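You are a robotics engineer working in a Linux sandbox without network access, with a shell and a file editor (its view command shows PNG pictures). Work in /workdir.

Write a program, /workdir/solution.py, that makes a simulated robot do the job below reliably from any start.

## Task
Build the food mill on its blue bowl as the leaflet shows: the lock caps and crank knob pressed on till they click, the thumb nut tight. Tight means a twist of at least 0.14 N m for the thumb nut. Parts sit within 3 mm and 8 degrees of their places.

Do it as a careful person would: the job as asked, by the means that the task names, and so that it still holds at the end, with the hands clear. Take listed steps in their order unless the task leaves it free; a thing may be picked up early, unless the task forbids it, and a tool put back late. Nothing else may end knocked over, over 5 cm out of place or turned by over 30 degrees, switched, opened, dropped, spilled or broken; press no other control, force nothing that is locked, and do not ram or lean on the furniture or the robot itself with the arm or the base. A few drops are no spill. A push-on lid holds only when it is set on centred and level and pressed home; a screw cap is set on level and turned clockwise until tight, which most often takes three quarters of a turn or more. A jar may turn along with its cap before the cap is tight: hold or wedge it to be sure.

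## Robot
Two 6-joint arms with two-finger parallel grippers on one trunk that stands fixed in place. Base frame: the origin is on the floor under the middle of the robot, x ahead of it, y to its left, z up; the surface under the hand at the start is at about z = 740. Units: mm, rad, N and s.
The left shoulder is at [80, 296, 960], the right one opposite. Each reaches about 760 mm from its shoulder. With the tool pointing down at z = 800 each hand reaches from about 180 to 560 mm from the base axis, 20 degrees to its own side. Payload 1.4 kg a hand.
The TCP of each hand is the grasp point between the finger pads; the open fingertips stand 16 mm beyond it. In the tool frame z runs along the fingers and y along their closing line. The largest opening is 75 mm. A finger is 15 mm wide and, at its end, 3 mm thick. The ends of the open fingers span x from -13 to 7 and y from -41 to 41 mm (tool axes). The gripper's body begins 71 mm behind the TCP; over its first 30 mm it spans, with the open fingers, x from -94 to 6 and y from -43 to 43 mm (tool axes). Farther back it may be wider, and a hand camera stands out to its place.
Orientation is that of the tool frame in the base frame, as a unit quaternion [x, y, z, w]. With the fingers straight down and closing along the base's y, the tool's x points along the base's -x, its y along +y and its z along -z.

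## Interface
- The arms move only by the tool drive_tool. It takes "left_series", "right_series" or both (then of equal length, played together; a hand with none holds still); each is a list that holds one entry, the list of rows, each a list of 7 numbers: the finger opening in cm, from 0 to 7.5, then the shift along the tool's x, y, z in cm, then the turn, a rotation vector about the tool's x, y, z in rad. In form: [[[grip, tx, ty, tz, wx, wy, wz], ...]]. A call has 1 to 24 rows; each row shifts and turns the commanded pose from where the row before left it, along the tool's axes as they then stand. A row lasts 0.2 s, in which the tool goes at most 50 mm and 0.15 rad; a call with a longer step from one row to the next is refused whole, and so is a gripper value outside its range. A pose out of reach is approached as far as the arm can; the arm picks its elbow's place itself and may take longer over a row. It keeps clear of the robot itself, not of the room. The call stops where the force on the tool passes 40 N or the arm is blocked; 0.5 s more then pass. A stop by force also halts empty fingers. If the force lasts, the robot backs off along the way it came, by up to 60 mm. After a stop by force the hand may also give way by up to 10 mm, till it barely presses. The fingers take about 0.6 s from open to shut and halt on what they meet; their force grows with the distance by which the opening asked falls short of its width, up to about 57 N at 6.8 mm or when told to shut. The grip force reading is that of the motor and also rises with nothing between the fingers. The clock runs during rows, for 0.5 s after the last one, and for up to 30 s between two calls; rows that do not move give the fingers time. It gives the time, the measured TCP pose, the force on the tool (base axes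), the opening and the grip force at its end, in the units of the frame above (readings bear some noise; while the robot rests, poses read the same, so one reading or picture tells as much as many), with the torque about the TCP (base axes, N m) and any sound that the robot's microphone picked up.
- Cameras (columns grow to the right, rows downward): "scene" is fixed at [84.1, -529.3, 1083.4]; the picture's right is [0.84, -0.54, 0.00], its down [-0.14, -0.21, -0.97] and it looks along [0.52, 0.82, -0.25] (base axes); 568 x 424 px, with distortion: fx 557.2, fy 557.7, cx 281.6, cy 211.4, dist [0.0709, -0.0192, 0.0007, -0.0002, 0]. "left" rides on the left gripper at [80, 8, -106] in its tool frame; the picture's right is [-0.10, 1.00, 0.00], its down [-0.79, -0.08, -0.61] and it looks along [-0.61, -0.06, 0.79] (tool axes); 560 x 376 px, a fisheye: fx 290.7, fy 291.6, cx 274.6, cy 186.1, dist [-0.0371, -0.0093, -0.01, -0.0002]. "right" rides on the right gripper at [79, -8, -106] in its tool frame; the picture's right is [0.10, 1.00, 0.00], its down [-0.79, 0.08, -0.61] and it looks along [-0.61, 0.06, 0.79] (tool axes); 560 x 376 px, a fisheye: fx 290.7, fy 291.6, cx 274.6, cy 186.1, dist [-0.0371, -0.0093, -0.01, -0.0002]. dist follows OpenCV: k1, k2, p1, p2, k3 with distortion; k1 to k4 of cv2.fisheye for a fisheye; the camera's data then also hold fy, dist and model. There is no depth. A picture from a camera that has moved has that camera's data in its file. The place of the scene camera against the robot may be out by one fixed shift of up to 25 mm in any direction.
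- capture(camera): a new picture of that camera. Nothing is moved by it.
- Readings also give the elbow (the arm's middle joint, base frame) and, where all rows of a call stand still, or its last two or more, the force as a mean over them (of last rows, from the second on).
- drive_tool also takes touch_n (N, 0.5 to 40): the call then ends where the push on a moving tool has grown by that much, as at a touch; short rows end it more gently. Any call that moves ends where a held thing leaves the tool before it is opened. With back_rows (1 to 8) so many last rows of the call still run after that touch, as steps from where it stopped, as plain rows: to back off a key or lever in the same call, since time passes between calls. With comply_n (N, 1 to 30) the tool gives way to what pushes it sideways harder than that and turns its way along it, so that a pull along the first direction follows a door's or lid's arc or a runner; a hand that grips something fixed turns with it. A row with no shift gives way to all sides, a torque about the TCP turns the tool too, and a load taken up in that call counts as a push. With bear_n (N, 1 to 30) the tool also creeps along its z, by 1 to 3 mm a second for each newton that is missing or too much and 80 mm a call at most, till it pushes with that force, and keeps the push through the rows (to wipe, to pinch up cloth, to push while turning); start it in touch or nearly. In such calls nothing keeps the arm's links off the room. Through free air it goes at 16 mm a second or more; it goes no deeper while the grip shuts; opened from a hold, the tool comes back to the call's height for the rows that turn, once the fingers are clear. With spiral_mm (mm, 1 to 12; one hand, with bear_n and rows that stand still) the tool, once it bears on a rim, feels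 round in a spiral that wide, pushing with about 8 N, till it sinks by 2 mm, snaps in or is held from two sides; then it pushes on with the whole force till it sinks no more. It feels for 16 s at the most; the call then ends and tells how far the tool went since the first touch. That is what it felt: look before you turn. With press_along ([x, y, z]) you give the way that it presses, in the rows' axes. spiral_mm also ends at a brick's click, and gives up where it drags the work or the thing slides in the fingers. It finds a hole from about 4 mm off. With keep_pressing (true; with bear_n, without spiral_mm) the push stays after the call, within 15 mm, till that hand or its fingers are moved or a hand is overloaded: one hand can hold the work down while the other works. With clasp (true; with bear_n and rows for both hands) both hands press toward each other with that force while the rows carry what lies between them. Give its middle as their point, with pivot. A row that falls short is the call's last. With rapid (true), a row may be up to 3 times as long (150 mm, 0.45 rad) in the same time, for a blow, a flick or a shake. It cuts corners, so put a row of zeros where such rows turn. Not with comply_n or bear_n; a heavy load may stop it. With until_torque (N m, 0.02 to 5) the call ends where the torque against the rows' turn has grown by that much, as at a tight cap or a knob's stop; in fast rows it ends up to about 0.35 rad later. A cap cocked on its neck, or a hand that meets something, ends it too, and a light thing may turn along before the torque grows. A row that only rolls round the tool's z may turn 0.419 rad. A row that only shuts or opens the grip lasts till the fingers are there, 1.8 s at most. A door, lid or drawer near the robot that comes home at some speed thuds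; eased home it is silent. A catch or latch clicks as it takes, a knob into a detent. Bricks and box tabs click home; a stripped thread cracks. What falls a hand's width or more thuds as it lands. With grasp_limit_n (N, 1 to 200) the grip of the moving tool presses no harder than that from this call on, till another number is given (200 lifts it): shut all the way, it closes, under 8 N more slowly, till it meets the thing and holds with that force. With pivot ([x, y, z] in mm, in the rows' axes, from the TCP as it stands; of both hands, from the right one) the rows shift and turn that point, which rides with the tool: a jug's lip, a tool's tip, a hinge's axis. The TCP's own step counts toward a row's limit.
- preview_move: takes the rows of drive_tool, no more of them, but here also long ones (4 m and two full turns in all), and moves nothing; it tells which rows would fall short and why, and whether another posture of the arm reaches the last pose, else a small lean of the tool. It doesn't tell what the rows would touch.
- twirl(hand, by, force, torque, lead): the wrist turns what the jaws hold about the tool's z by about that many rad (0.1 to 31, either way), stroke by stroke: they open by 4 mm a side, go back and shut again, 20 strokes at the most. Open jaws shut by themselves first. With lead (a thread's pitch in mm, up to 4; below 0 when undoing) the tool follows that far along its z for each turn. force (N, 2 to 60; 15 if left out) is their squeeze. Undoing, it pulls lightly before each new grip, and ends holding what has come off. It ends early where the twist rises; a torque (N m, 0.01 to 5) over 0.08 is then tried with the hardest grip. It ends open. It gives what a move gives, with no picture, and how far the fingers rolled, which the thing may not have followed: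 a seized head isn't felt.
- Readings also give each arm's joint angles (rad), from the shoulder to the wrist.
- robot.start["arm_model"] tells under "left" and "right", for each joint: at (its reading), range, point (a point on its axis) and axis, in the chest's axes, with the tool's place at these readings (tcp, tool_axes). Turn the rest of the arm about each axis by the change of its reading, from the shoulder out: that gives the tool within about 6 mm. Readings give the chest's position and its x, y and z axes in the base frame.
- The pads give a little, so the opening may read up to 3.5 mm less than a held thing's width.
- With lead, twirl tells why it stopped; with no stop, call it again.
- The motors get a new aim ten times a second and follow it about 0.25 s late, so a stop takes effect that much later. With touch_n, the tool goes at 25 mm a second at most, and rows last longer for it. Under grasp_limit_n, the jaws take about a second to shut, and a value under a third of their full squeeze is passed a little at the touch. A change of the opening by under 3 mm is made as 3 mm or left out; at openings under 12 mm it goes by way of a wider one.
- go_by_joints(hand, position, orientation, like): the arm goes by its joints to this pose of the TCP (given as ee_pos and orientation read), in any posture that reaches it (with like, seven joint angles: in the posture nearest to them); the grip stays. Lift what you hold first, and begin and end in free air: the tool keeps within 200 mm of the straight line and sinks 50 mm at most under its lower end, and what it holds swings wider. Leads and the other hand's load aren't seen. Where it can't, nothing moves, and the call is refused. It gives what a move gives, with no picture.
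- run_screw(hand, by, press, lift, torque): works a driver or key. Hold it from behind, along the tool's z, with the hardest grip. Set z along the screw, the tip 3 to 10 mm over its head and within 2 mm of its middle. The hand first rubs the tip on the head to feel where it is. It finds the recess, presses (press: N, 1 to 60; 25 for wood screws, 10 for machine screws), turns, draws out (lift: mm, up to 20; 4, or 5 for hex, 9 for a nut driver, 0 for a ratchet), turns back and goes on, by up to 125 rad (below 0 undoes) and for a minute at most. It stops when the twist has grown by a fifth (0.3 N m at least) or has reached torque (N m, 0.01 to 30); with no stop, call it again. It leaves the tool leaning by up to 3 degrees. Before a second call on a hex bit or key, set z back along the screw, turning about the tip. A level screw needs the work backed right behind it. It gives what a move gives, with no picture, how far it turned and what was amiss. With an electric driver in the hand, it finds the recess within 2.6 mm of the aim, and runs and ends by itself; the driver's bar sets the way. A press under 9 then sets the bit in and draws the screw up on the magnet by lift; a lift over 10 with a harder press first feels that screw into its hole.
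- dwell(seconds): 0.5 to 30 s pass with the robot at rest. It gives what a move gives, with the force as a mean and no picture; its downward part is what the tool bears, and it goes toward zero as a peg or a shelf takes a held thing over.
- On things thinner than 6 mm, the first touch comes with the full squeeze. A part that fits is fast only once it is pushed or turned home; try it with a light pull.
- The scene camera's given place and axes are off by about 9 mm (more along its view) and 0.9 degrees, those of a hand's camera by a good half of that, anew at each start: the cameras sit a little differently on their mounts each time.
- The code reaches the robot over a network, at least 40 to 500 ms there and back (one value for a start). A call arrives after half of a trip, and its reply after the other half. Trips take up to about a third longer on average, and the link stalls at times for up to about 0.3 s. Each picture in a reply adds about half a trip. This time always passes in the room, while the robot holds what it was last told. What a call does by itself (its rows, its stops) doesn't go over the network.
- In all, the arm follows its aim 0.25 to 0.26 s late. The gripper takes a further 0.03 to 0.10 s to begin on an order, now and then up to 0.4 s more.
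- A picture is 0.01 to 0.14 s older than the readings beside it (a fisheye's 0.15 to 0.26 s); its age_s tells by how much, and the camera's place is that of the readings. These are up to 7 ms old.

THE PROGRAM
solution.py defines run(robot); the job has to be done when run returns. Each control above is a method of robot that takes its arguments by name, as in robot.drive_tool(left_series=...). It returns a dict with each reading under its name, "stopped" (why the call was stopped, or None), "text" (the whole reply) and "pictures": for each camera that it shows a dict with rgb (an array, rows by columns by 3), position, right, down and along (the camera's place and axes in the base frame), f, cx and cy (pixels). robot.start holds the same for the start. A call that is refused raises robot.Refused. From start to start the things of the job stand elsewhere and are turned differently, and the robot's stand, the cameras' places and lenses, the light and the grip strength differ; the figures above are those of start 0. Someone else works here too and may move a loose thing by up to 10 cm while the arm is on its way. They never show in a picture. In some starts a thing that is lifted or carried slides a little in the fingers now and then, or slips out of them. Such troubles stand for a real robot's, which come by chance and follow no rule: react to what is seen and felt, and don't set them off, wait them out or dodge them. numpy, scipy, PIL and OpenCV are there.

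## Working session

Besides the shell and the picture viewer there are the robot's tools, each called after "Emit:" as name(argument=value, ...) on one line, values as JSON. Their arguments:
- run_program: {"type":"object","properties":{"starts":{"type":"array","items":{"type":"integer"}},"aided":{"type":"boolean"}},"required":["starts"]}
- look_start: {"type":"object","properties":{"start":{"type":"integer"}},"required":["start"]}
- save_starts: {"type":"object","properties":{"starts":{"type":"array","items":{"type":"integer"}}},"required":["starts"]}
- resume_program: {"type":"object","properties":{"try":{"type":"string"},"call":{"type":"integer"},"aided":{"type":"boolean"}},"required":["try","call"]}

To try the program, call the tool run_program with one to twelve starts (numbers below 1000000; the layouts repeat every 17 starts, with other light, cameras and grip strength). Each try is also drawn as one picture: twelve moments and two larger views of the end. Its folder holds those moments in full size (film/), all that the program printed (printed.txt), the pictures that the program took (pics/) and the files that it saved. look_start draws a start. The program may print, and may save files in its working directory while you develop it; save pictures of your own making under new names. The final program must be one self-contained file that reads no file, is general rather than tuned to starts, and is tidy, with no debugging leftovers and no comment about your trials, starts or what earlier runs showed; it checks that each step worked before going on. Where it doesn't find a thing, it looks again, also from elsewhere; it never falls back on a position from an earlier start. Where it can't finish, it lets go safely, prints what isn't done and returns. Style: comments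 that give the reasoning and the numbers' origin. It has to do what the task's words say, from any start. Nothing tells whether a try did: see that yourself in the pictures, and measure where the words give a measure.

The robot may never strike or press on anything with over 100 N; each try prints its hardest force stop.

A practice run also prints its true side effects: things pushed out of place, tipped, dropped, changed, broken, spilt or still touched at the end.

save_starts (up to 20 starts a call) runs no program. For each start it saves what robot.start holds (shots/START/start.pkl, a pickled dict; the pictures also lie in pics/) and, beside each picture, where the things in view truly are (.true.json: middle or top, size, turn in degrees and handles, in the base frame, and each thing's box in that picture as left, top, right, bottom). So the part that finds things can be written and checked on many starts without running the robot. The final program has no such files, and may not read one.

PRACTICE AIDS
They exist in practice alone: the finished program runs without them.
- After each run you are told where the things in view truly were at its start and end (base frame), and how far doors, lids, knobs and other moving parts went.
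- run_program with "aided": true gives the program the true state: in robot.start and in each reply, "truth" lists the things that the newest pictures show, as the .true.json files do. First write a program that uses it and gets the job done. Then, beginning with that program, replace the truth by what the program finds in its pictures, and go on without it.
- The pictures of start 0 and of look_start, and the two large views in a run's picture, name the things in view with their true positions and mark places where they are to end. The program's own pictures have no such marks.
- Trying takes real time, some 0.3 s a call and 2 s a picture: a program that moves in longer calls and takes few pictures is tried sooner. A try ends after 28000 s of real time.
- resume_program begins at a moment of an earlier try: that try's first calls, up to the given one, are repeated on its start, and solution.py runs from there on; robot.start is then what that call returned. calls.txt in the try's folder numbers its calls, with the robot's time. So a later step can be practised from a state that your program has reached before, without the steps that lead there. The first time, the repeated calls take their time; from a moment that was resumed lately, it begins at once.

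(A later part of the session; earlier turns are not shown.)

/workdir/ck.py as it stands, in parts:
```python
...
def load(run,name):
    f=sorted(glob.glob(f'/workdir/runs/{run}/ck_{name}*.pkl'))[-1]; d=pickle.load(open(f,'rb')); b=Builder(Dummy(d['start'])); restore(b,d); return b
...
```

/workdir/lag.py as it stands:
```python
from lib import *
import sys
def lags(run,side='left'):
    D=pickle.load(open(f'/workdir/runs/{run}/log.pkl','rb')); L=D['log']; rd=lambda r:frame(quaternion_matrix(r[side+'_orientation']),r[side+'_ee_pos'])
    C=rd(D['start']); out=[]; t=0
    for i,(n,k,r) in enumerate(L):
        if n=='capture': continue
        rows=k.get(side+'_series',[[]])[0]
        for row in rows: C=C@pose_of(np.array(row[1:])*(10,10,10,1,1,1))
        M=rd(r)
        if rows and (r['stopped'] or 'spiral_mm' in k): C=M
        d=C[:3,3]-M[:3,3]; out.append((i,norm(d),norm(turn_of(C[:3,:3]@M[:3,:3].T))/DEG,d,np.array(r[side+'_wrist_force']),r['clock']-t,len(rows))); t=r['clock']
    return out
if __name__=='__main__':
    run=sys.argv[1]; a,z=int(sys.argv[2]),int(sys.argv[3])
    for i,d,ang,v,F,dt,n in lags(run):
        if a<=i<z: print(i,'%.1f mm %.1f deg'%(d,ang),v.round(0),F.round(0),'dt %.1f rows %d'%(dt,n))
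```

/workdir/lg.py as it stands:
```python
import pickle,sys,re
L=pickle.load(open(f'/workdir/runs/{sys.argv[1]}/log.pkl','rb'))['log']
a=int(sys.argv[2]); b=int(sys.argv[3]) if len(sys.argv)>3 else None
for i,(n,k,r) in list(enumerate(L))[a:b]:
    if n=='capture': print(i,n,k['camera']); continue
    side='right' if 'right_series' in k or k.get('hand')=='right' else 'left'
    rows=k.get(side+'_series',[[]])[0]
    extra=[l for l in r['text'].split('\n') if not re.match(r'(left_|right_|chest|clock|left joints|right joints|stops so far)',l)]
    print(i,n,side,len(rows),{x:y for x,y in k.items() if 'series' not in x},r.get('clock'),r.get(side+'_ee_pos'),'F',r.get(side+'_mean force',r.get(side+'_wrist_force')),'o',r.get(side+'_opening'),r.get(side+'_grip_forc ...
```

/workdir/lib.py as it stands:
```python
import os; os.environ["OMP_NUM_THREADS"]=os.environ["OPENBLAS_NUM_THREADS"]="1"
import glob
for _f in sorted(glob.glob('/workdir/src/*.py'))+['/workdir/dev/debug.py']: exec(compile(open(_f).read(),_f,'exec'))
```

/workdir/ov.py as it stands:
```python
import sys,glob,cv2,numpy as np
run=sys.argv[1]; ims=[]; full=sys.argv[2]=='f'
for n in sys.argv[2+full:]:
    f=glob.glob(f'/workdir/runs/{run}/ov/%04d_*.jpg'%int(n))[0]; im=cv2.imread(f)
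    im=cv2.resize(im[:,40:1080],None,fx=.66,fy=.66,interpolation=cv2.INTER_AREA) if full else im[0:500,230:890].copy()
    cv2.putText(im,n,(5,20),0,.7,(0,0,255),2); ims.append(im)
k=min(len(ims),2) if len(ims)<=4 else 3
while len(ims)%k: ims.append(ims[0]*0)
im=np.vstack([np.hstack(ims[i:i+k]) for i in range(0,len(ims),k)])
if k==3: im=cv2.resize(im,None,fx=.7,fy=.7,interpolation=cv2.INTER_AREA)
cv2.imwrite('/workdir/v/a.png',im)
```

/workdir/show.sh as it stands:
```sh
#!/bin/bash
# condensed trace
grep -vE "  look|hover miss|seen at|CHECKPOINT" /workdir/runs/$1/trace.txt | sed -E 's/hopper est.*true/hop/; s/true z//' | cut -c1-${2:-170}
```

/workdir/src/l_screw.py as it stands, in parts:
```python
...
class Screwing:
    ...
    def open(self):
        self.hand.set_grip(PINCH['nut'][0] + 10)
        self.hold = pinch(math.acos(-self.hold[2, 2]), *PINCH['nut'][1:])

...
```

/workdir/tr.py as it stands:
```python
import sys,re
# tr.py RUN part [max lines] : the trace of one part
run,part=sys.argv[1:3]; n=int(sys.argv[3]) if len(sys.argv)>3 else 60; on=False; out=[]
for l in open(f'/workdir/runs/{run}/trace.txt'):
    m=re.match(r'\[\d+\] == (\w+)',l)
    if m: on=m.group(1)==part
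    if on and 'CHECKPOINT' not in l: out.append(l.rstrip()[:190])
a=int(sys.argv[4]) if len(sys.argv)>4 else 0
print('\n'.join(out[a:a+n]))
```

```bash
cd /workdir && timeout 100 python lag.py 036_start53 518 531; timeout 100 python lag.py 036_start53 592 604; python lg.py 036_start53 592 604 | cut -c1-220; grep -h "pressed" runs/036_start*/trace.txt | cut -c1-150
```

```text
518 2.7 mm 0.5 deg [ 3. -0. -1.] [1. 0. 0.] dt 1.2 rows 3
519 2.5 mm 0.5 deg [ 2. -1. -1.] [-2. -0.  1.] dt 1.2 rows 3
520 3.8 mm 0.4 deg [-0. -0. -4.] [-4.  2.  5.] dt 1.2 rows 3
521 28.1 mm 6.5 deg [-22.   8. -15.] [ 3. -1.  6.] dt 1.4 rows 4
522 41.1 mm 9.2 deg [-32.  11. -23.] [ 2. -1. 11.] dt 1.4 rows 4
523 55.6 mm 12.5 deg [-44.  16. -30.] [ 5. -2. 14.] dt 1.4 rows 4
524 67.4 mm 15.3 deg [-54.  20. -35.] [ 5. -2. 17.] dt 1.4 rows 4
525 81.7 mm 18.0 deg [-66.  26. -41.] [ 4. -3. 22.] dt 1.4 rows 4
526 93.3 mm 21.3 deg [-77.  31. -44.] [ 7. -4. 23.] dt 1.4 rows 4
527 106.4 mm 24.0 deg [-89.  35. -47.] [ 8. -5. 25.] dt 1.4 rows 4
528 0.0 mm 0.0 deg [0. 0. 0.] [-0. -1.  8.] dt 1.4 rows 4
529 5.6 mm 0.7 deg [-1. -1.  5.] [-3.  1.  3.] dt 1.2 rows 3
530 18.3 mm 3.3 deg [ 6. -3. 17.] [ 1. -0. -2.] dt 2.2 rows 8
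592 15.3 mm 3.1 deg [10. -4. 11.] [-0.  0.  2.] dt 1.2 rows 3
593 11.2 mm 2.1 deg [ 7. -4.  7.] [-4.  2.  5.] dt 1.2 rows 3
594 16.2 mm 4.0 deg [-14.   6.  -7.] [ 1. -0.  6.] dt 1.6 rows 5
595 30.8 mm 7.3 deg [-24.  10. -17.] [ 5. -2. 10.] dt 1.4 rows 4
596 46.2 mm 10.5 deg [-36.  14. -26.] [ 4. -2. 12.] dt 1.4 rows 4
597 59.1 mm 13.4 deg [-46.  19. -33.] [ 4. -2. 17.] dt 1.4 rows 4
598 62.6 mm 14.3 deg [-50.  23. -30.] [ 7. -5. 12.] dt 1.4 rows 4
599 77.8 mm 17.9 deg [-63.  29. -36.] [11. -8. 15.] dt 1.4 rows 4
600 92.9 mm 21.2 deg [-76.  34. -42.] [10. -9. 19.] dt 1.4 rows 4
601 0.0 mm 0.0 deg [0. 0. 0.] [ 0. -2.  4.] dt 1.2 rows 4
602 11.9 mm 1.6 deg [ 4. -1. 11.] [ 2. -1. -2.] dt 1.2 rows 3
603 15.3 mm 2.5 deg [ 4. -1. 15.] [ 0.  0. -3.] dt 2.2 rows 8
592 drive_tool left 3 {} 690.4 [588.9, 114.9, 876.6] F [-0.2, 0.21, 2.56] o 15.8 54.5 
593 drive_tool left 3 {} 691.6 [590.8, 114.4, 875.6] F [-2.88, 1.13, 5.26] o 15.8 53.9 
594 drive_tool left 5 {} 693.2 [588.5, 116.0, 874.9] F [2.58, -0.84, 6.0] o 15.8 53.6 
595 drive_tool left 4 {} 694.6 [587.1, 117.1, 872.9] F [4.58, -2.01, 9.77] o 15.8 54.1 
596 drive_tool left 4 {} 696.0 [586.7, 118.7, 871.2] F [4.79, -2.24, 12.19] o 15.8 53.6 
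597 drive_tool left 4 {} 697.4 [584.2, 119.8, 867.7] F [3.71, -1.66, 15.52] o 15.8 54.2 
598 drive_tool left 4 {} 698.8 [575.8, 121.0, 855.2] F [5.89, -3.85, 16.37] o 15.8 54.4 
599 drive_tool left 4 {} 700.2 [575.3, 121.0, 852.9] F [10.56, -7.2, 16.03] o 15.8 53.6 
600 drive_tool left 4 {} 701.6 [575.0, 121.7, 851.0] F [10.9, -8.74, 18.59] o 15.8 54.3 
601 drive_tool left 4 {} 702.8 [582.4, 116.1, 858.1] F [11.63, -8.86, 19.16] o 15.8 53.8 ['stopped in row 3 (left hand): the arm was blocked (hand on something outside); the commanded pose is now the measured one']
602 drive_tool left 3 {} 704.0 [583.3, 116.4, 868.8] F [0.48, -0.52, -1.1] o 15.8 53.9 
603 drive_tool left 8 {} 706.2 [581.3, 117.3, 935.0] F [0.39, -0.14, -1.21] o 15.8 54.2 
[568]  pressed [[-0.56, -0.35, 1.09], [-0.89, 0.09, 5.41], [-3.97, 0.81, 7.25], [-3.21, 0.75, -0.34]]
[697]  pressed [[4.56, -1.52, 2.61], [2.77, -1.14, 4.81], [-2.82, 1.3, 7.88], [-3.66, 1.56, -2.3]]
[1199]  pressed [[2.76, -1.89, 8.48], [2.3, -1.97, 12.84], [2.52, -1.67, 15.48], [0.41, 0.38, -3.75]]
[494]  pressed [[0.18, -0.06, 1.16], [-0.25, 0.16, 7.7], [-1.34, 0.81, 13.3], [-3.11, -0.04, 4.0]]
[569]  pressed [[0.68, -1.6, 23.77], [1.83, -1.9, 28.29], [3.62, -2.81, 32.42], [-4.43, 1.6, -2.55]]
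[1031]  pressed [[2.01, 0.03, 9.94], [1.14, 0.18, 13.49], [0.69, 1.01, 15.75], [-1.09, 0.53, 0.93]]
[527]  pressed [[-0.23, -0.37, 1.82], [-1.45, 0.5, 6.96], [-1.37, 0.27, 13.43], [-1.29, 0.1, 7.09]]
[667]  pressed [[4.49, -1.33, 2.54], [3.86, -1.01, 4.99], [1.55, -0.42, 10.02], [-4.1, 1.21, -1.83]]
[729]  pressed [[-0.27, -0.34, 0.99], [-1.19, 0.15, 5.91], [-1.64, 0.41, 7.04], [-1.11, -0.1, -0.83]]
[645]  pressed [[-1.32, -0.09, 1.89], [-3.03, 0.71, 5.23], [-2.56, 0.0, 14.16], [-1.79, -0.01, 4.91]]
[686]  pressed [[3.64, -0.14, 0.55], [3.24, -0.13, 4.49], [-1.5, 0.33, 9.93], [-5.14, 0.19, -0.3]]
[1143]  pressed [[-0.68, -0.74, 16.25], [-0.29, -2.09, 17.83], [1.74, -3.05, 18.92], [-2.16, 0.25, 0.41]]
[721]  pressed [[0.19, 0.17, 1.56], [-0.79, 0.63, 6.85], [-1.47, 0.81, 11.24], [-0.5, 0.57, 1.8]]
[790]  pressed [[2.15, -1.83, 24.09], [1.76, -1.91, 26.6], [0.18, -2.23, 30.4], [-2.16, 0.59, -0.85]]
[550]  pressed [[-0.17, 0.2, 1.31], [-1.07, -0.12, 3.46], [-1.72, 0.83, 10.96], [-3.64, -0.08, 0.48]]
[622]  pressed [[-0.24, 0.15, 2.3], [0.52, -0.39, 5.25], [-1.45, 0.44, 7.92], [-2.02, 0.54, -0.76]]
[1197]  pressed [[-3.67, 1.0, 9.14], [-2.37, 1.18, 12.52], [-1.21, 1.03, 14.28], [-2.83, 1.39, 2.09]]
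[486]  pressed [[-0.98, 0.73, 0.4], [-0.19, -0.41, 7.8], [0.07, 0.34, 11.13], [-1.06, 0.16, 3.45]]
[647]  pressed [[-0.14, -0.18, 1.36], [0.76, -0.23, 5.61], [-1.59, 0.37, 8.49], [-4.27, 1.29, -1.98]]
[1173]  pressed [[-2.1, 0.51, 17.34], [-2.22, 0.44, 17.95], [0.88, -0.45, 18.5], [-2.32, 0.22, 6.43]]
[822]  pressed [[-0.27, -0.04, 1.03], [-2.06, 0.61, 4.29], [-0.21, 0.77, 11.4], [0.86, 0.19, 2.31]]
[889]  pressed [[-0.19, 0.25, 1.05], [-1.77, 0.85, 4.54], [-2.56, 0.06, 12.99], [-4.43, 1.03, 2.91]]
```

```bash
cd /workdir && ./show.sh 036_start55 200 | sed -n '28,110p'
```

```text
[200]   SURPRISE r disc
[204]   SURPRISE r crank
[231]  lower disc -> 0.3 at [-0.9 -0.4 -0.9] F [ 1.4  -0.23  3.08]
[238]  left disc est [562.  209.5 801.5] y54 t0.6 z787.2 true [558 209 801] y97 t0 z787 | hop [560 209 830] y-36 t0 z784
[238] == rotor
[243]  pick left pitch 30 rotor est [497.2 -54.8 789.8] y45 t0.3 z740.3 true [495 -54 790] y-135 t0 z740
[255]  picked left open 10.0 slid [-0.2  1.1  0.4 -0.2  0.2  0.2]
[286]  lower rotor -> 1.1 at [ 0.5 -0.6 -1.8] F [-0.54  0.09  8.99]
[293]  left rotor est [560.7 208.7 840.4] y84 t0.2 z790.9 true [559 208 840] y-95 t0 z790 | hop [560 209 830] y-36 t0 z784
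[293] == spring
[296]  pick left pitch 30 spring est [503.7 318.9 750. ] y1 t0.0 z740.1 true [502 317 750] y2 t0 z740
[307]  picked left open 14.5 slid [ 0.6 -0.1  0.1 -0.7  2.1  0. ]
[373]  lower spring -> 0.6 at [ 1.8 -0.3 -1.7] F [-2.52  0.95  6.97]
[379]  left spring est [562.8 209.  834.3] y-7 t0.2 z824.4 true [561 207 834] y-5 t0 z824 | hop [560 209 830] y-36 t0 z784
[379] == collar
[383]  pick left pitch 22 collar est [495.2  80.1 745.1] y0 t0.0 z740.1 true [494  79 745] y-9 t0 z740
[393]  picked left open 20.6 slid [-0.3  0.  -0.9 -0.2  0.1 -0. ]
[447]  lower collar -> 0.7 at [-0.2 -0.3 -2.4] F [ 0.1   0.18 10.93]
[453]  left collar est [564.4 208.7 849.8] y23 t0.4 z844.8 true [562 207 849] y12 t0 z844 | hop [560 209 830] y-36 t0 z784
[453] == bridge
[457]  pick left pitch 30 bridge est [ 404.7 -100.1  745.4] y137 t0.1 z740.3 true [ 404 -101  745] y137 t0 z740
[467]  picked left open 20.7 slid [-0.7  0.1 -0.3  0.1 -0.  -0.3]
[524]  lower bridge -> 1.7 at [ 0.1 -0.5 -0.8] F [ 0.9  -0.05  7.27]
[530]  left bridge est [563.  209.9 860.7] y144 t0.1 z855.7 true [561 208 860] y144 t0 z855 | hop [560 208 830] y-36 t0 z784
[530] == cap
[533]  pick left pitch 30 cap est [559.9  -1.  748. ] y1 t0.0 z739.8 true [558  -2 748] y-54 t0 z740
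[543]  picked left open 15.6 slid [-0.2  0.  -1.5 -0.   0.2 -0. ]
[546] SETBACK the mill is not where it was seen
[546] WITHDRAW left cap
[554]  lower cap -> 0.2 at [ 2.4 -0.2 -2.4] F [-6.36  3.83  9.22]
[559] WITHDRAW right None
[562] == cap
[565]  pick left pitch 30 cap est [565.8  -3.  747.9] y1 t0.0 z739.7 true [560  -1 748] y-54 t0 z740
[569] SETBACK the cap is not where it was seen
[569] WITHDRAW left None
[571] WITHDRAW right None
[574] == cap
[579]  find False knob est [513.1  29.  750.7] y-37 t90.2 z750.7 true [512  28 751] y144 t88 z739
[579] SEARCH cap
[588]  find True cap est [560.8  -0.9 748.2] y0 t0.0 z740.0 true [560  -1 748] y-54 t0 z740
[589]  pick left pitch 30 cap est [560.8  -0.9 748.2] y0 t0.0 z740.0 true [560  -1 748] y-54 t0 z740
[593]   SURPRISE l cap
[597]   SURPRISE l cap
[606]  picked left open 15.8 slid [ 3.3 -3.5  2.1  0.4  0.5 -0. ]
[607]   !! ['stopped in row 12 (left hand): the arm was blocked; the commanded pose is now the measured one']
[607] SETBACK the left arm was stopped: stopped in row 12 (left hand): the arm was blocked; the commanded pose is now the measured one
[607] WITHDRAW left cap
[617]  lower cap -> 0.4 at [ 1.4 -2.5 -2.3] F [-1.18  0.75  9.59]
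[621] WITHDRAW right None
[624] == cap
[629]   SURPRISE l knob
[629]  pick left pitch 38 cap est [567.9  -9.5 748.2] y-0 t0.0 z740.0 true [563  -4 748] y-55 t0 z740
[633]   SURPRISE l cap
[642]  picked left open 15.6 slid [-3.1  2.9  0.   2.   2.2 -0. ]
[645] SETBACK the mill is not where it was seen
[645] WITHDRAW left cap
[653]  lower cap -> 1.2 at [ 0.4 -2.2 -0.5] F [-3.53  2.41  6.78]
[657] WITHDRAW right None
```

```bash
cd /workdir && python tr.py 036_start55 cap 30; python lg.py 036_start55 524 548 | cut -c1-200; ls runs/036_start55/ov | sed -n '1,400p' | awk -F_ '$1>520 && $1<570'; ls runs/036_start55
```

```text
[530] == cap
[533]   look l kno:0.86 nut:0.00! cap:0.00! cap:0.93
[533]  pick left pitch 30 cap est [559.9  -1.  748. ] y1 t0.0 z739.8 true [558  -2 748] y-54 t0 z740
[535]   look l cap:0.86
[538]   look l cap:0.86
[543]   look l cap:0.84
[543]  picked left open 15.6 slid [-0.2  0.  -1.5 -0.   0.2 -0. ]
[546]   look l bow:0.31! bri:0.22! hop:0.24! cap:0.75
[546] SETBACK the mill is not where it was seen
[546] WITHDRAW left cap
[549]   look l cap:0.86
[550]   hover miss [-0.2  1.3  0. ] F [-0.41 -0.32  0.79]
[554]  lower cap -> 0.2 at [ 2.4 -0.2 -2.4] F [-6.36  3.83  9.22]
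[559]   look l cap:0.89
[559] WITHDRAW right None
[562] == cap
[565]   look l kno:0.80 cap:0.00! cap:0.87
[565]  pick left pitch 30 cap est [565.8  -3.  747.9] y1 t0.0 z739.7 true [560  -1 748] y-54 t0 z740
[569]   look l cap:0.03!
[569] SETBACK the cap is not where it was seen
[569] WITHDRAW left None
[571] WITHDRAW right None
[574] == cap
[579]   look l kno:0.04! cap:0.00! cap:0.29!
[579]  find False knob est [513.1  29.  750.7] y-37 t90.2 z750.7 true [512  28 751] y144 t88 z739
[579] SEARCH cap
[588]  find True cap est [560.8  -0.9 748.2] y0 t0.0 z740.0 true [560  -1 748] y-54 t0 z740
[589]  pick left pitch 30 cap est [560.8  -0.9 748.2] y0 t0.0 z740.0 true [560  -1 748] y-54 t0 z740
[593]   SURPRISE l cap
[593]   look l cap:0.86
524 drive_tool left 1 {} 777.9 [559.3, 211.7, 861.2] F [0.11, 0.14, 2.62] o 30.8 0.1 
525 drive_tool left 1 {} 779.0 [559.3, 211.7, 861.2] F [-2.1, 0.16, 0.46] o 30.8 0.1 
526 drive_tool left 5 {} 780.8 [561.0, 211.1, 902.0] F [0.57, -0.15, -1.26] o 30.8 0.0 
527 capture left
528 capture right
529 capture right
530 drive_tool right 17 {} 787.2 [338.7, -311.3, 923.7] F [1.4, 0.1, -0.1] o 75.0 0.1 
531 drive_tool left 12 {} 792.6 [518.1, 22.4, 833.0] F [0.04, 0.12, 1.05] o 75.0 0.1 
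532 capture left
533 drive_tool left 4 {} 796.5 [558.3, 7.7, 797.2] F [-1.85, 0.79, 0.38] o 44.9 0.1 
534 capture left
535 drive_tool left 4 {} 798.7 [561.2, 5.3, 764.3] F [-3.72, 1.98, 0.79] o 41.0 0.1 
536 capture left
537 capture left
538 drive_tool left 4 {} 801.5 [562.6, 4.7, 753.0] F [-4.42, 2.24, 1.05] o 41.0 0.0 
539 drive_tool left 1 {'grasp_limit_n': 200} 802.8 [562.8, 4.5, 753.0] F [-3.56, 1.75, 0.65] o 15.6 49.6 
540 drive_tool left 1 {} 803.8 [562.9, 4.5, 752.9] F [-3.02, 1.74, 0.85] o 15.6 49.8 
541 drive_tool left 4 {} 805.5 [564.0, 4.1, 782.6] F [0.19, 0.05, -1.35] o 15.6 50.2 
542 capture left
543 drive_tool left 12 {} 810.5 [496.0, 251.8, 910.4] F [1.07, 0.16, -0.47] o 15.6 50.2 
544 capture left
545 capture left
546 drive_tool left 8 {} 814.3 [500.6, 250.2, 982.9] F [0.5, 0.03, -1.32] o 15.6 49.7 
547 drive_tool left 12 {} 817.9 [561.3, 5.3, 789.2] F [-2.04, 0.85, 0.94] o 15.6 49.8 
0528_left.jpg
0530_right.jpg
0533_left.jpg
0535_left.jpg
0538_left.jpg
0543_left.jpg
0546_left.jpg
0549_left.jpg
0559_left.jpg
0565_left.jpg
0569_left.jpg
calls.txt
ck_1_21.pkl
ck_2_115.pkl
ck_2_152.pkl
ck_2_78.pkl
ck_3_238.pkl
ck_4_293.pkl
ck_5_379.pkl
ck_6_453.pkl
ck_7_530.pkl
ck_7_562.pkl
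ck_7_574.pkl
ck_7_624.pkl
ck_end.pkl
film
film.png
log.pkl
ov
pics
printed.txt
solution.py
trace.txt
```

```bash
cd /workdir && python ov.py 036_start55 f 528 546 565 569; python - <<'E'
import pickle
L=pickle.load(open('/workdir/runs/036_start55/log.pkl','rb'))['log']
for i in (527,529,532,545,548,564,568,578):
    r=L[i][2]
    print(i,L[i][0],[(t['name'],t['centre'],t['yaw']) for t in r.get('truth',[]) if t['name'] in('mill bowl','mill hopper','mill bridge','lock cap','crank knob')])
E
cat runs/036_start55/printed.txt
```

```text
527 capture [('mill bowl', [561.0, 208.0, 771.0], -68.0), ('mill hopper', [560.0, 208.0, 830.0], -36.0), ('mill bridge', [561.0, 208.0, 860.0], 144.0), ('lock cap', [415.0, 51.0, 748.0], -160.0), ('lock cap', [558.0, -2.0, 748.0], -54.0), ('crank knob', [512.0, 28.0, 751.0], 144.0)]
529 capture [('mill bowl', [561.0, 208.0, 771.0], -68.0), ('mill hopper', [560.0, 208.0, 830.0], -36.0), ('mill bridge', [561.0, 208.0, 860.0], 144.0), ('lock cap', [415.0, 51.0, 748.0], -160.0), ('lock cap', [558.0, -2.0, 748.0], -54.0), ('crank knob', [512.0, 28.0, 751.0], 144.0)]
532 capture [('mill bowl', [561.0, 208.0, 771.0], -68.0), ('mill hopper', [560.0, 208.0, 830.0], -36.0), ('mill bridge', [561.0, 208.0, 860.0], 144.0), ('lock cap', [415.0, 51.0, 748.0], -160.0), ('lock cap', [558.0, -2.0, 748.0], -54.0), ('crank knob', [512.0, 28.0, 751.0], 144.0)]
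545 capture [('mill bowl', [543.0, 231.0, 771.0], -104.0), ('mill hopper', [542.0, 231.0, 830.0], -74.0), ('mill bridge', [541.0, 231.0, 860.0], 106.0), ('lock cap', [415.0, 51.0, 748.0], -160.0), ('lock cap', [499.0, 250.0, 907.0], -31.0), ('crank knob', [512.0, 28.0, 751.0], 144.0)]
548 capture [('mill bowl', [543.0, 231.0, 771.0], -104.0), ('mill hopper', [542.0, 231.0, 830.0], -74.0), ('mill bridge', [541.0, 231.0, 860.0], 106.0), ('lock cap', [557.0, -1.0, 784.0], -55.0), ('crank knob', [512.0, 28.0, 751.0], 144.0)]
564 capture [('mill bowl', [543.0, 231.0, 771.0], -104.0), ('mill hopper', [542.0, 231.0, 830.0], -74.0), ('mill bridge', [541.0, 231.0, 860.0], 106.0), ('lock cap', [415.0, 51.0, 748.0], -160.0), ('lock cap', [560.0, -1.0, 748.0], -54.0), ('crank knob', [512.0, 28.0, 751.0], 144.0)]
568 capture [('mill bowl', [543.0, 231.0, 771.0], -104.0), ('mill hopper', [542.0, 231.0, 830.0], -74.0), ('mill bridge', [541.0, 231.0, 860.0], 106.0), ('lock cap', [560.0, -1.0, 748.0], -54.0), ('crank knob', [512.0, 28.0, 751.0], 144.0)]
578 capture [('mill bowl', [543.0, 231.0, 771.0], -104.0), ('mill hopper', [542.0, 231.0, 830.0], -74.0), ('mill bridge', [541.0, 231.0, 860.0], 106.0), ('lock cap', [415.0, 51.0, 748.0], -160.0), ('lock cap', [560.0, -1.0, 748.0], -54.0), ('crank knob', [512.0, 28.0, 751.0], 144.0)]
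Setback: no clear way for the right arm.
Setback: no clear way for the right arm.
Setback: the mill is not where it was seen.
Setback: the cap is not where it was seen.
Setback: the left arm was stopped: stopped in row 12 (left hand): the arm was blocked; the commanded pose is now the measured one.
Setback: the mill is not where it was seen.
Not put on: cap, cap, crank, nut, knob.
```

View /workdir/v/a.png

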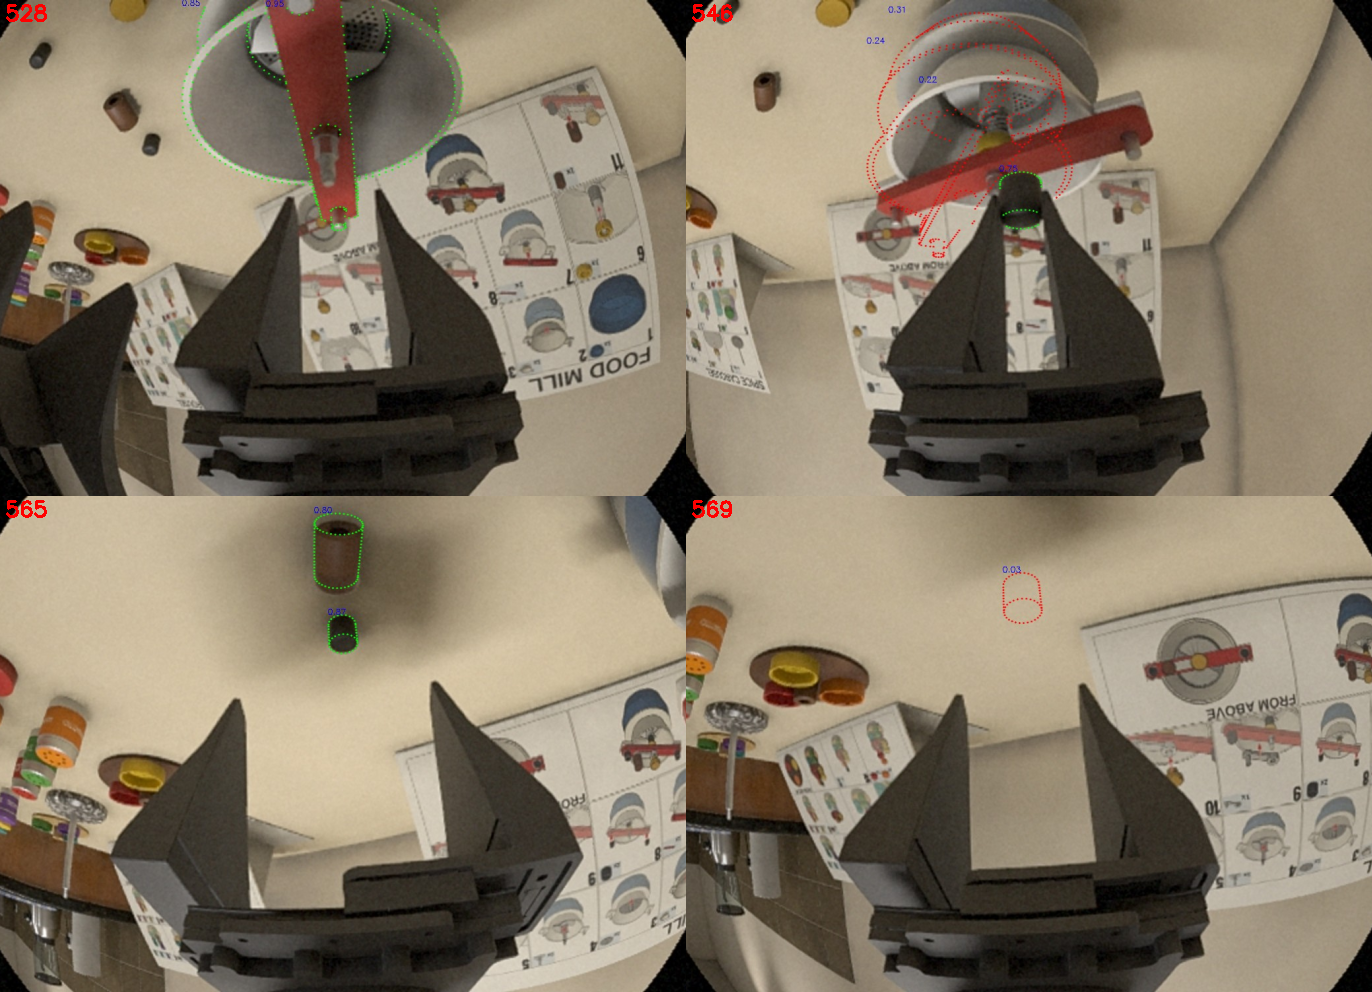

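```bash
cd /workdir && timeout 100 python lag.py 036_start55 530 570; python lg.py 036_start55 559 572 | cut -c1-200; python - <<'E'
import pickle,numpy as np
np.set_printoptions(precision=2,suppress=True,linewidth=200)
L=pickle.load(open('/workdir/runs/036_start55/log.pkl','rb'))['log']
for i in (541,543,565):
    print(i,np.array(L[i][1]['left_series'][0])); print(L[i][2]['text'])
E
```

```text
530 4.4 mm 0.4 deg [-1.  3.  3.] [ 0.  0. -1.] dt 6.4 rows 0
531 2.5 mm 0.9 deg [ 1.  1. -2.] [-0. -0.  0.] dt 5.4 rows 12
533 3.7 mm 1.0 deg [ 3.  0. -2.] [-1. -1.  1.] dt 3.9 rows 4
535 3.6 mm 1.0 deg [ 4.  0. -1.] [-5.  3.  2.] dt 2.2 rows 4
538 2.8 mm 0.9 deg [ 3.  0. -1.] [-4.  3.  2.] dt 2.8 rows 4
539 2.7 mm 0.9 deg [ 2.  0. -1.] [-4.  2.  1.] dt 1.3 rows 1
540 2.5 mm 0.9 deg [ 2.  0. -1.] [-4.  2.  1.] dt 1.0 rows 1
541 4.8 mm 0.7 deg [1. 1. 5.] [ 0. -0. -1.] dt 1.7 rows 4
543 7.3 mm 0.9 deg [5. 1. 5.] [ 1.  0. -1.] dt 5.0 rows 12
546 4.2 mm 0.6 deg [-0.  2.  3.] [ 1.  1. -2.] dt 3.8 rows 8
547 3.8 mm 0.8 deg [ 3.  2. -2.] [-1.  1.  1.] dt 3.6 rows 12
549 3.0 mm 0.8 deg [ 3. -0. -2.] [0. 0. 1.] dt 2.5 rows 5
550 2.8 mm 0.9 deg [ 2. -1. -1.] [-5.  2.  0.] dt 1.5 rows 3
551 2.6 mm 1.0 deg [ 2. -1. -1.] [-5.  3.  1.] dt 1.4 rows 3
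552 3.8 mm 1.0 deg [ 1. -1. -3.] [-5.  3.  4.] dt 1.5 rows 3
553 7.1 mm 1.0 deg [-0.  0. -7.] [-7.  4. 10.] dt 1.4 rows 3
554 3.3 mm 0.6 deg [ 0. -0. -3.] [-6.  3.  4.] dt 1.5 rows 1
555 3.2 mm 0.6 deg [ 0. -0. -3.] [-7.  3.  5.] dt 1.1 rows 1
556 5.4 mm 0.6 deg [ 1. -1.  5.] [ 0. -1. -2.] dt 1.6 rows 4
559 5.0 mm 0.6 deg [ 0. -0.  5.] [ 0.  0. -1.] dt 2.2 rows 0
560 4.5 mm 0.6 deg [ 0. -0.  5.] [ 0.  0. -1.] dt 1.1 rows 0
561 4.1 mm 0.6 deg [ 0. -0.  4.] [ 0. -0. -1.] dt 2.4 rows 0
562 4.2 mm 0.6 deg [ 0. -0.  4.] [ 1. -0. -1.] dt 1.7 rows 0
563 5.9 mm 0.6 deg [-0. -2.  6.] [ 0. -1. -1.] dt 2.3 rows 4
565 9.0 mm 1.5 deg [ 4. -2.  8.] [ 3. -2. -1.] dt 4.0 rows 4
569 2.8 mm 0.4 deg [1. 1. 3.] [ 2. -1. -1.] dt 2.9 rows 1
559 drive_tool right 1 {} 832.6 [334.4, -311.7, 923.7] F [0.54, 0.26, -0.09] o 75.0 0.2 
560 drive_tool right 1 {} 833.7 [334.4, -311.7, 923.7] F [0.63, 0.29, -0.12] o 75.0 0.0 
561 drive_tool right 8 {} 836.1 [332.9, -311.9, 991.3] F [0.51, 0.17, -1.0] o 75.0 0.1 
562 drive_tool right 2 {} 837.8 [322.1, -310.5, 928.3] F [0.6, -0.4, 0.4] o 75.0 0.1 
563 drive_tool left 4 {} 840.1 [527.5, 19.6, 831.5] F [1.64, -1.0, -0.8] o 74.6 0.1 
564 capture left
565 drive_tool left 4 {} 844.1 [564.8, 1.1, 798.4] F [0.52, -0.37, -0.56] o 44.5 0.1 
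566 capture left
567 capture left
568 capture left
569 drive_tool left 1 {} 847.0 [568.3, -1.2, 803.6] F [1.86, -1.1, -0.5] o 56.6 0.2 
570 drive_tool left 1 {} 848.0 [568.2, -1.2, 803.5] F [1.61, -0.84, -0.3] o 56.6 0.0 
571 drive_tool right 1 {} 849.1 [328.0, -310.9, 927.0] F [-0.14, 0.03, 0.03] o 75.0 0.0 
541 [[ 0.   -0.72  0.05 -1.6   0.    0.    0.  ]
 [ 0.   -0.72  0.05 -1.6   0.    0.   -0.  ]
 [ 0.    0.    0.    0.    0.    0.    0.  ]
 [ 0.    0.    0.    0.    0.    0.    0.  ]]
clock: 805.5
left_ee_pos: [564.0, 4.1, 782.6]
left_orientation: [0.238, 0.947, -0.037, 0.213]
left_wrist_force: [0.1, -0.1, -1.2]
left_mean force: [0.19, 0.05, -1.35]
left_torque: [0.01, -0.03, -0.05]
left_opening: 15.6
left_grip_force: 50.2
left_joint angles: [0.543, 1.265, 0.0, 0.627, 0.817, 1.621, 0.038]
left_elbow: [293.1, 159.9, 1039.0]
right_ee_pos: [334.9, -311.4, 923.8]
right_orientation: [-0.031, 0.994, -0.009, 0.103]
right_wrist_force: [0.3, 0.7, 0.0]
right_mean force: [0.21, 0.2, -0.14]
right_torque: [-0.01, 0.0, -0.02]
right_opening: 75.0
right_grip_force: 0.1
right_joint angles: [-0.023, 0.01, 0.0, 2.025, 0.901, 1.578, -0.086]
right_elbow: [83.0, -300.9, 1224.1]
left joints allow a turn about the tool's z of: [2.094, -1.92]
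chest position: [-0.0, -0.0, 959.9]
chest axes: [[1.0, 0.0, 0.0], [0.0, 1.0, 0.0], [0.0, 0.0, 1.0]]
543 [[ 0.   -0.26  0.2  -3.09  0.   -0.    0.01]
 [ 0.    0.13  0.22 -3.09  0.   -0.    0.01]
 [ 0.    0.47  2.96 -1.48 -0.02  0.   -0.04]
 [ 0.    0.62  2.9  -1.46 -0.02  0.   -0.04]
 [ 0.    0.77  2.83 -1.43 -0.02  0.   -0.04]
 [ 0.    0.91  2.75 -1.39 -0.02  0.   -0.04]
 [ 0.    1.05  2.67 -1.35 -0.02  0.   -0.04]
 [ 0.    1.18  2.58 -1.29 -0.02  0.   -0.04]
 [ 0.    1.31  2.49 -1.22 -0.02  0.   -0.04]
 [ 0.    1.44  2.39 -1.15 -0.02  0.   -0.04]
 [ 0.    0.    0.    0.    0.    0.    0.  ]
 [ 0.    0.    0.    0.    0.    0.    0.  ]]
clock: 810.5
left_ee_pos: [496.0, 251.8, 910.4]
left_orientation: [0.044, 0.977, 0.006, 0.21]
left_wrist_force: [1.1, 0.1, -0.8]
left_mean force: [1.07, 0.16, -0.47]
left_torque: [0.0, 0.07, 0.02]
left_opening: 15.6
left_grip_force: 50.2
left_joint angles: [0.124, 0.443, 0.0, 1.569, 0.705, 1.614, 0.024]
left_elbow: [192.0, 283.0, 1198.0]
right_ee_pos: [334.8, -311.8, 923.9]
right_orientation: [-0.031, 0.994, -0.009, 0.103]
right_wrist_force: [1.6, -0.2, 0.3]
right_mean force: [0.67, 0.55, -0.36]
right_torque: [-0.02, -0.01, -0.07]
right_opening: 75.0
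right_grip_force: 0.1
right_joint angles: [-0.024, 0.01, 0.0, 2.025, 0.901, 1.578, -0.087]
right_elbow: [83.0, -300.9, 1224.1]
left joints allow a turn about the tool's z of: [2.094, -2.094]
chest position: [-0.0, -0.0, 959.9]
chest axes: [[1.0, 0.0, 0.0], [0.0, 1.0, 0.0], [0.0, 0.0, 1.0]]
565 [[ 4.5  -1.79  0.16  2.24 -0.   -0.06 -0.02]
 [ 4.5  -1.46  0.15  2.24 -0.   -0.06 -0.02]
 [ 4.5   0.    0.    0.    0.    0.    0.  ]
 [ 4.5   0.    0.    0.    0.    0.    0.  ]]
clock: 844.1
left_ee_pos: [564.8, 1.1, 798.4]
left_orientation: [0.24, 0.948, -0.035, 0.205]
left_wrist_force: [2.6, -1.6, -0.7]
left_mean force: [0.52, -0.37, -0.56]
left_torque: [-0.01, 0.04, -0.07]
left_opening: 44.5
left_grip_force: 0.1
left_joint angles: [0.546, 1.37, 0.0, 0.349, 1.007, 1.621, 0.038]
left_elbow: [297.9, 154.8, 1012.9]
right_ee_pos: [328.1, -310.9, 927.2]
right_orientation: [-0.033, 0.994, -0.008, 0.1]
right_wrist_force: [-1.2, -0.2, 0.9]
right_mean force: [-0.44, 0.03, 0.71]
right_torque: [-0.04, 0.0, -0.01]
right_opening: 75.0
right_grip_force: 0.2
right_joint angles: [-0.023, -0.012, 0.0, 2.033, 0.92, 1.574, -0.089]
right_elbow: [76.9, -299.9, 1223.9]
left joints allow a turn about the tool's z of: [2.094, -1.92]
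chest position: [-0.0, -0.0, 959.9]
chest axes: [[1.0, 0.0, 0.0], [0.0, 1.0, 0.0], [0.0, 0.0, 1.0]]
```

```bash
cd /workdir && python - <<'E'
import pickle,numpy as np,cv2
np.set_printoptions(precision=2,suppress=True,linewidth=200)
L=pickle.load(open('/workdir/runs/036_start55/log.pkl','rb'))['log']
ims=[]
for i in (534,566,567,568):
    p=L[i][2]['pictures']['left']; print(i,p['position'],p['along'],p.get('age_s'),[(t['name'],t['centre'],t.get('box')) for t in L[i][2]['truth'] if 'cap' in t['name']])
    ims.append(p['rgb'][:,:,::-1])
cv2.imwrite('v/a.png',np.vstack([np.hstack(ims[:2]),np.hstack(ims[2:])]))
E
```

```text
534 [459.3  68.  862.5] [ 0.75 -0.46 -0.48] 0.183 [('lock cap', [558.0, -2.0, 748.0], None)]
566 [464.7  60.8 864. ] [ 0.75 -0.45 -0.48] 0.192 [('lock cap', [560.0, -1.0, 748.0], None)]
567 [465.5  60.2 866.6] [ 0.76 -0.45 -0.47] 0.178 [('lock cap', [560.0, -1.0, 748.0], None)]
568 [467.2  59.  866. ] [ 0.76 -0.46 -0.46] 0.187 [('lock cap', [560.0, -1.0, 748.0], None)]
```

View /workdir/v/a.png

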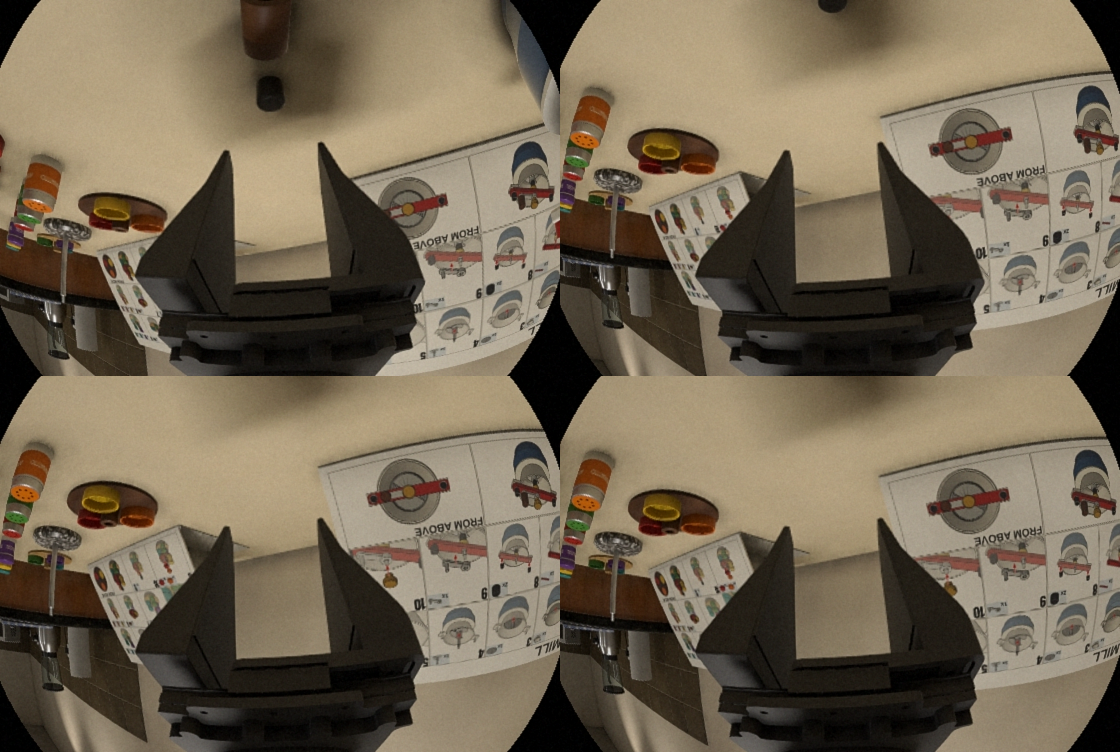

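```bash
cd /workdir && python - <<'E'
import pickle,numpy as np,cv2
np.set_printoptions(precision=3,suppress=True,linewidth=200)
D=pickle.load(open('/workdir/runs/036_start55/log.pkl','rb')); L=D['log']
print(D['start']['arm_model']['left']['range'])
for i in list(range(531,548))+list(range(553,557))+list(range(563,610)):
    n,k,r=L[i]
    if n=='capture':
        if k['camera']=='left': p=r['pictures']['left']; print(i,'cap',p['position'],p['along'],[x for x in r if x not in('pictures','truth','text','stopped')][:3])
    elif 'left_series' in k: print(i,len(k['left_series'][0]),r['left_ee_pos'],r['left_joint angles'],r['left_elbow'],r['left_wrist_force'],r['left_torque'])
E
```

```text
[[-2.58309, 3.01942], [-1.53589, 2.05949], [0.0, 0.0], [0.03491, 3.05433], [-1.53589, 1.53589], [0.03491, 3.10669], [-2.05949, 2.05949]]
531 12 [518.1, 22.4, 833.0] [0.557, 1.107, 0.0, 0.714, 1.028, 1.609, 0.0] [277.2, 165.1, 1078.0] [-0.1, -0.5, 0.3] [0.04, 0.03, -0.01]
532 cap [429.1  81.9 912. ] [ 0.673 -0.454 -0.584] ['taken']
533 4 [558.3, 7.7, 797.2] [0.543, 1.23, 0.0, 0.635, 0.86, 1.623, 0.021] [290.2, 161.1, 1048.0] [-0.8, -0.6, 0.8] [0.01, 0.02, -0.02]
534 cap [459.3  68.  862.5] [ 0.749 -0.46  -0.477] ['taken']
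535 4 [561.2, 5.3, 764.3] [0.543, 1.278, 0.0, 0.674, 0.766, 1.621, 0.031] [292.9, 159.1, 1036.0] [-4.6, 3.0, 1.7] [0.02, 0.04, -0.05]
536 cap [461.4  65.5 828.6] [ 0.755 -0.457 -0.47 ] ['taken']
537 cap [461.5  65.5 828.6] [ 0.755 -0.457 -0.47 ] ['taken']
538 4 [562.6, 4.7, 753.0] [0.543, 1.307, 0.0, 0.66, 0.75, 1.621, 0.038] [295.0, 158.1, 1028.9] [-3.5, 2.7, 1.6] [0.03, 0.04, -0.01]
539 1 [562.8, 4.5, 753.0] [0.543, 1.306, 0.0, 0.661, 0.749, 1.621, 0.038] [295.0, 158.1, 1028.9] [-4.1, 2.0, 1.1] [0.01, 0.05, -0.05]
540 1 [562.9, 4.5, 752.9] [0.543, 1.306, 0.0, 0.661, 0.749, 1.621, 0.038] [295.0, 158.1, 1028.9] [-3.8, 2.2, 1.1] [0.0, 0.02, -0.04]
541 4 [564.0, 4.1, 782.6] [0.543, 1.265, 0.0, 0.627, 0.817, 1.621, 0.038] [293.1, 159.9, 1039.0] [0.1, -0.1, -1.2] [0.01, -0.03, -0.05]
542 cap [463.2  64.  845.9] [ 0.761 -0.456 -0.462] ['taken']
543 12 [496.0, 251.8, 910.4] [0.124, 0.443, 0.0, 1.569, 0.705, 1.614, 0.024] [192.0, 283.0, 1198.0] [1.1, 0.1, -0.8] [0.0, 0.07, 0.02]
544 cap [380.8 267.4 975.4] [ 0.874 -0.121 -0.472] ['taken']
545 cap [380.8 267.4 975.4] [ 0.874 -0.121 -0.471] ['taken']
546 8 [500.6, 250.2, 982.9] [0.126, 0.426, 0.0, 1.311, 0.963, 1.614, 0.023] [187.9, 284.1, 1200.0] [0.7, 0.6, -2.2] [-0.01, 0.0, 0.0]
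547 12 [561.3, 5.3, 789.2] [0.545, 1.241, 0.0, 0.649, 0.822, 1.62, 0.016] [291.0, 160.0, 1046.0] [-0.8, 0.6, 1.1] [-0.01, -0.02, -0.03]
553 3 [562.3, 4.6, 751.2] [0.545, 1.297, 0.0, 0.689, 0.726, 1.621, 0.035] [295.1, 157.9, 1032.1] [-6.7, 3.7, 10.1] [0.08, 0.03, -0.03]
554 1 [561.7, 5.2, 747.4] [0.543, 1.293, 0.0, 0.71, 0.705, 1.625, 0.042] [293.9, 158.0, 1031.8] [-6.0, 3.4, 3.7] [0.02, -0.06, 0.02]
555 1 [561.7, 5.4, 747.3] [0.543, 1.295, 0.0, 0.709, 0.709, 1.625, 0.042] [295.2, 158.1, 1032.0] [-6.6, 2.8, 4.6] [0.04, -0.07, 0.05]
556 4 [561.0, 6.1, 779.1] [0.543, 1.243, 0.0, 0.686, 0.782, 1.625, 0.042] [291.2, 161.2, 1045.3] [0.0, -0.7, -1.5] [-0.02, -0.03, -0.03]
563 4 [527.5, 19.6, 831.5] [0.553, 1.152, 0.0, 0.634, 1.045, 1.621, 0.035] [281.9, 162.9, 1067.1] [0.0, -0.6, -1.2] [0.0, -0.03, 0.01]
564 cap [434.7  76.3 908.9] [ 0.701 -0.432 -0.567] ['taken']
565 4 [564.8, 1.1, 798.4] [0.546, 1.37, 0.0, 0.349, 1.007, 1.621, 0.038] [297.9, 154.8, 1012.9] [2.6, -1.6, -0.7] [-0.01, 0.04, -0.07]
566 cap [464.7  60.8 864. ] [ 0.752 -0.453 -0.48 ] ['taken']
567 cap [465.5  60.2 866.6] [ 0.755 -0.455 -0.472] ['taken']
568 cap [467.2  59.  866. ] [ 0.759 -0.457 -0.463] ['taken']
569 1 [568.3, -1.2, 803.6] [0.548, 1.351, 0.0, 0.374, 0.981, 1.625, 0.038] [296.9, 155.9, 1018.0] [2.1, -0.8, -0.8] [0.01, 0.02, 0.0]
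570 1 [568.2, -1.2, 803.5] [0.548, 1.351, 0.0, 0.374, 0.981, 1.625, 0.038] [296.9, 155.9, 1018.0] [1.7, -1.4, -0.4] [0.01, 0.05, -0.04]
575 4 [532.5, 17.5, 838.2] [0.552, 1.14, 0.0, 0.637, 1.026, 1.621, 0.03] [281.1, 163.8, 1070.9] [-3.4, 2.6, 0.2] [0.01, 0.0, -0.01]
576 cap [437.7  75.1 912.3] [ 0.713 -0.442 -0.544] ['taken']
577 cap [436.3  76.2 910.7] [ 0.707 -0.438 -0.556] ['taken']
578 cap [435.6  76.5 910.9] [ 0.703 -0.436 -0.561] ['taken']
579 12 [324.2, 288.0, 924.2] [0.075, 0.103, 0.0, 1.932, 1.044, 1.635, 0.066] [106.9, 296.0, 1223.1] [0.9, -0.3, -0.9] [0.0, 0.0, -0.04]
589 16 [557.9, 13.4, 790.1] [0.513, 1.302, 0.0, 0.511, 0.956, 1.487, -0.213] [299.0, 164.9, 1030.0] [4.6, -2.8, -0.6] [0.06, 0.01, 0.03]
590 cap [480.8  95.1 861.8] [ 0.598 -0.628 -0.498] ['taken']
591 cap [481.8  94.5 861.4] [ 0.601 -0.63  -0.491] ['taken']
592 cap [481.9  94.4 861.4] [ 0.601 -0.631 -0.491] ['taken']
593 4 [557.1, 11.0, 777.8] [0.517, 1.208, 0.0, 0.757, 0.756, 1.48, -0.223] [292.1, 168.0, 1054.0] [-11.4, 6.3, 29.5] [0.41, -0.33, 0.17]
594 cap [473.   98.6 838.1] [ 0.591 -0.64  -0.492] ['taken']
595 cap [464.1 103.6 831.9] [ 0.562 -0.625 -0.542] ['taken']
596 cap [477.1  96.8 825.1] [ 0.592 -0.651 -0.475] ['taken']
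597 5 [566.3, 3.1, 750.3] [0.52, 1.391, 0.0, 0.497, 0.848, 1.473, -0.229] [303.1, 161.0, 1007.0] [4.2, -1.7, -0.1] [0.09, 0.01, 0.01]
598 3 [565.5, 2.1, 749.2] [0.522, 1.381, 0.0, 0.524, 0.829, 1.473, -0.229] [301.9, 161.1, 1009.8] [3.5, -1.7, -0.3] [0.03, 0.03, -0.01]
599 3 [564.9, 1.1, 749.5] [0.524, 1.377, 0.0, 0.529, 0.827, 1.473, -0.229] [302.1, 160.0, 1010.9] [2.2, -1.5, -0.8] [0.03, -0.03, 0.02]
600 3 [566.1, 3.0, 749.9] [0.52, 1.381, 0.0, 0.52, 0.833, 1.473, -0.23] [302.1, 161.0, 1010.1] [3.5, -2.5, -0.5] [0.01, 0.04, 0.03]
601 3 [566.3, 3.1, 750.4] [0.52, 1.377, 0.0, 0.524, 0.831, 1.473, -0.23] [302.0, 161.1, 1011.0] [2.9, -1.2, -1.2] [0.02, 0.01, 0.04]
602 1 [566.5, 3.1, 750.6] [0.52, 1.379, 0.0, 0.52, 0.833, 1.473, -0.23] [302.1, 161.1, 1010.0] [2.8, -2.3, 0.4] [0.02, 0.01, 0.02]
603 1 [566.5, 3.1, 750.7] [0.52, 1.379, 0.0, 0.52, 0.833, 1.473, -0.23] [302.1, 161.1, 1010.0] [4.1, -1.6, 0.4] [0.01, 0.01, 0.02]
604 4 [568.3, 3.2, 787.9] [0.518, 1.326, 0.0, 0.48, 0.909, 1.473, -0.23] [300.2, 163.0, 1024.1] [3.0, -1.7, -0.8] [0.03, -0.04, 0.01]
605 cap [488.8  89.5 850.9] [ 0.597 -0.656 -0.462] ['taken']
606 12 [490.9, 253.3, 906.9] [0.12, 0.419, 0.0, 1.623, 0.668, 1.604, 0.005] [186.9, 285.0, 1201.0] [-1.3, 0.1, -0.4] [-0.01, 0.05, 0.0]
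607 8 [494.9, 252.1, 978.0] [0.122, 0.396, 0.0, 1.372, 0.929, 1.604, 0.005] [180.9, 285.0, 1203.0] [-0.5, 0.8, -1.3] [-0.03, -0.04, 0.02]
608 14 [567.4, 7.6, 785.7] [0.513, 1.274, 0.0, 0.595, 0.841, 1.478, -0.222] [297.2, 166.1, 1037.2] [-1.0, 0.7, 0.6] [-0.02, 0.02, 0.04]
609 cap [485.8  92.8 847.5] [ 0.607 -0.647 -0.461] ['taken']
```

View /workdir/runs/036_start55/film.png

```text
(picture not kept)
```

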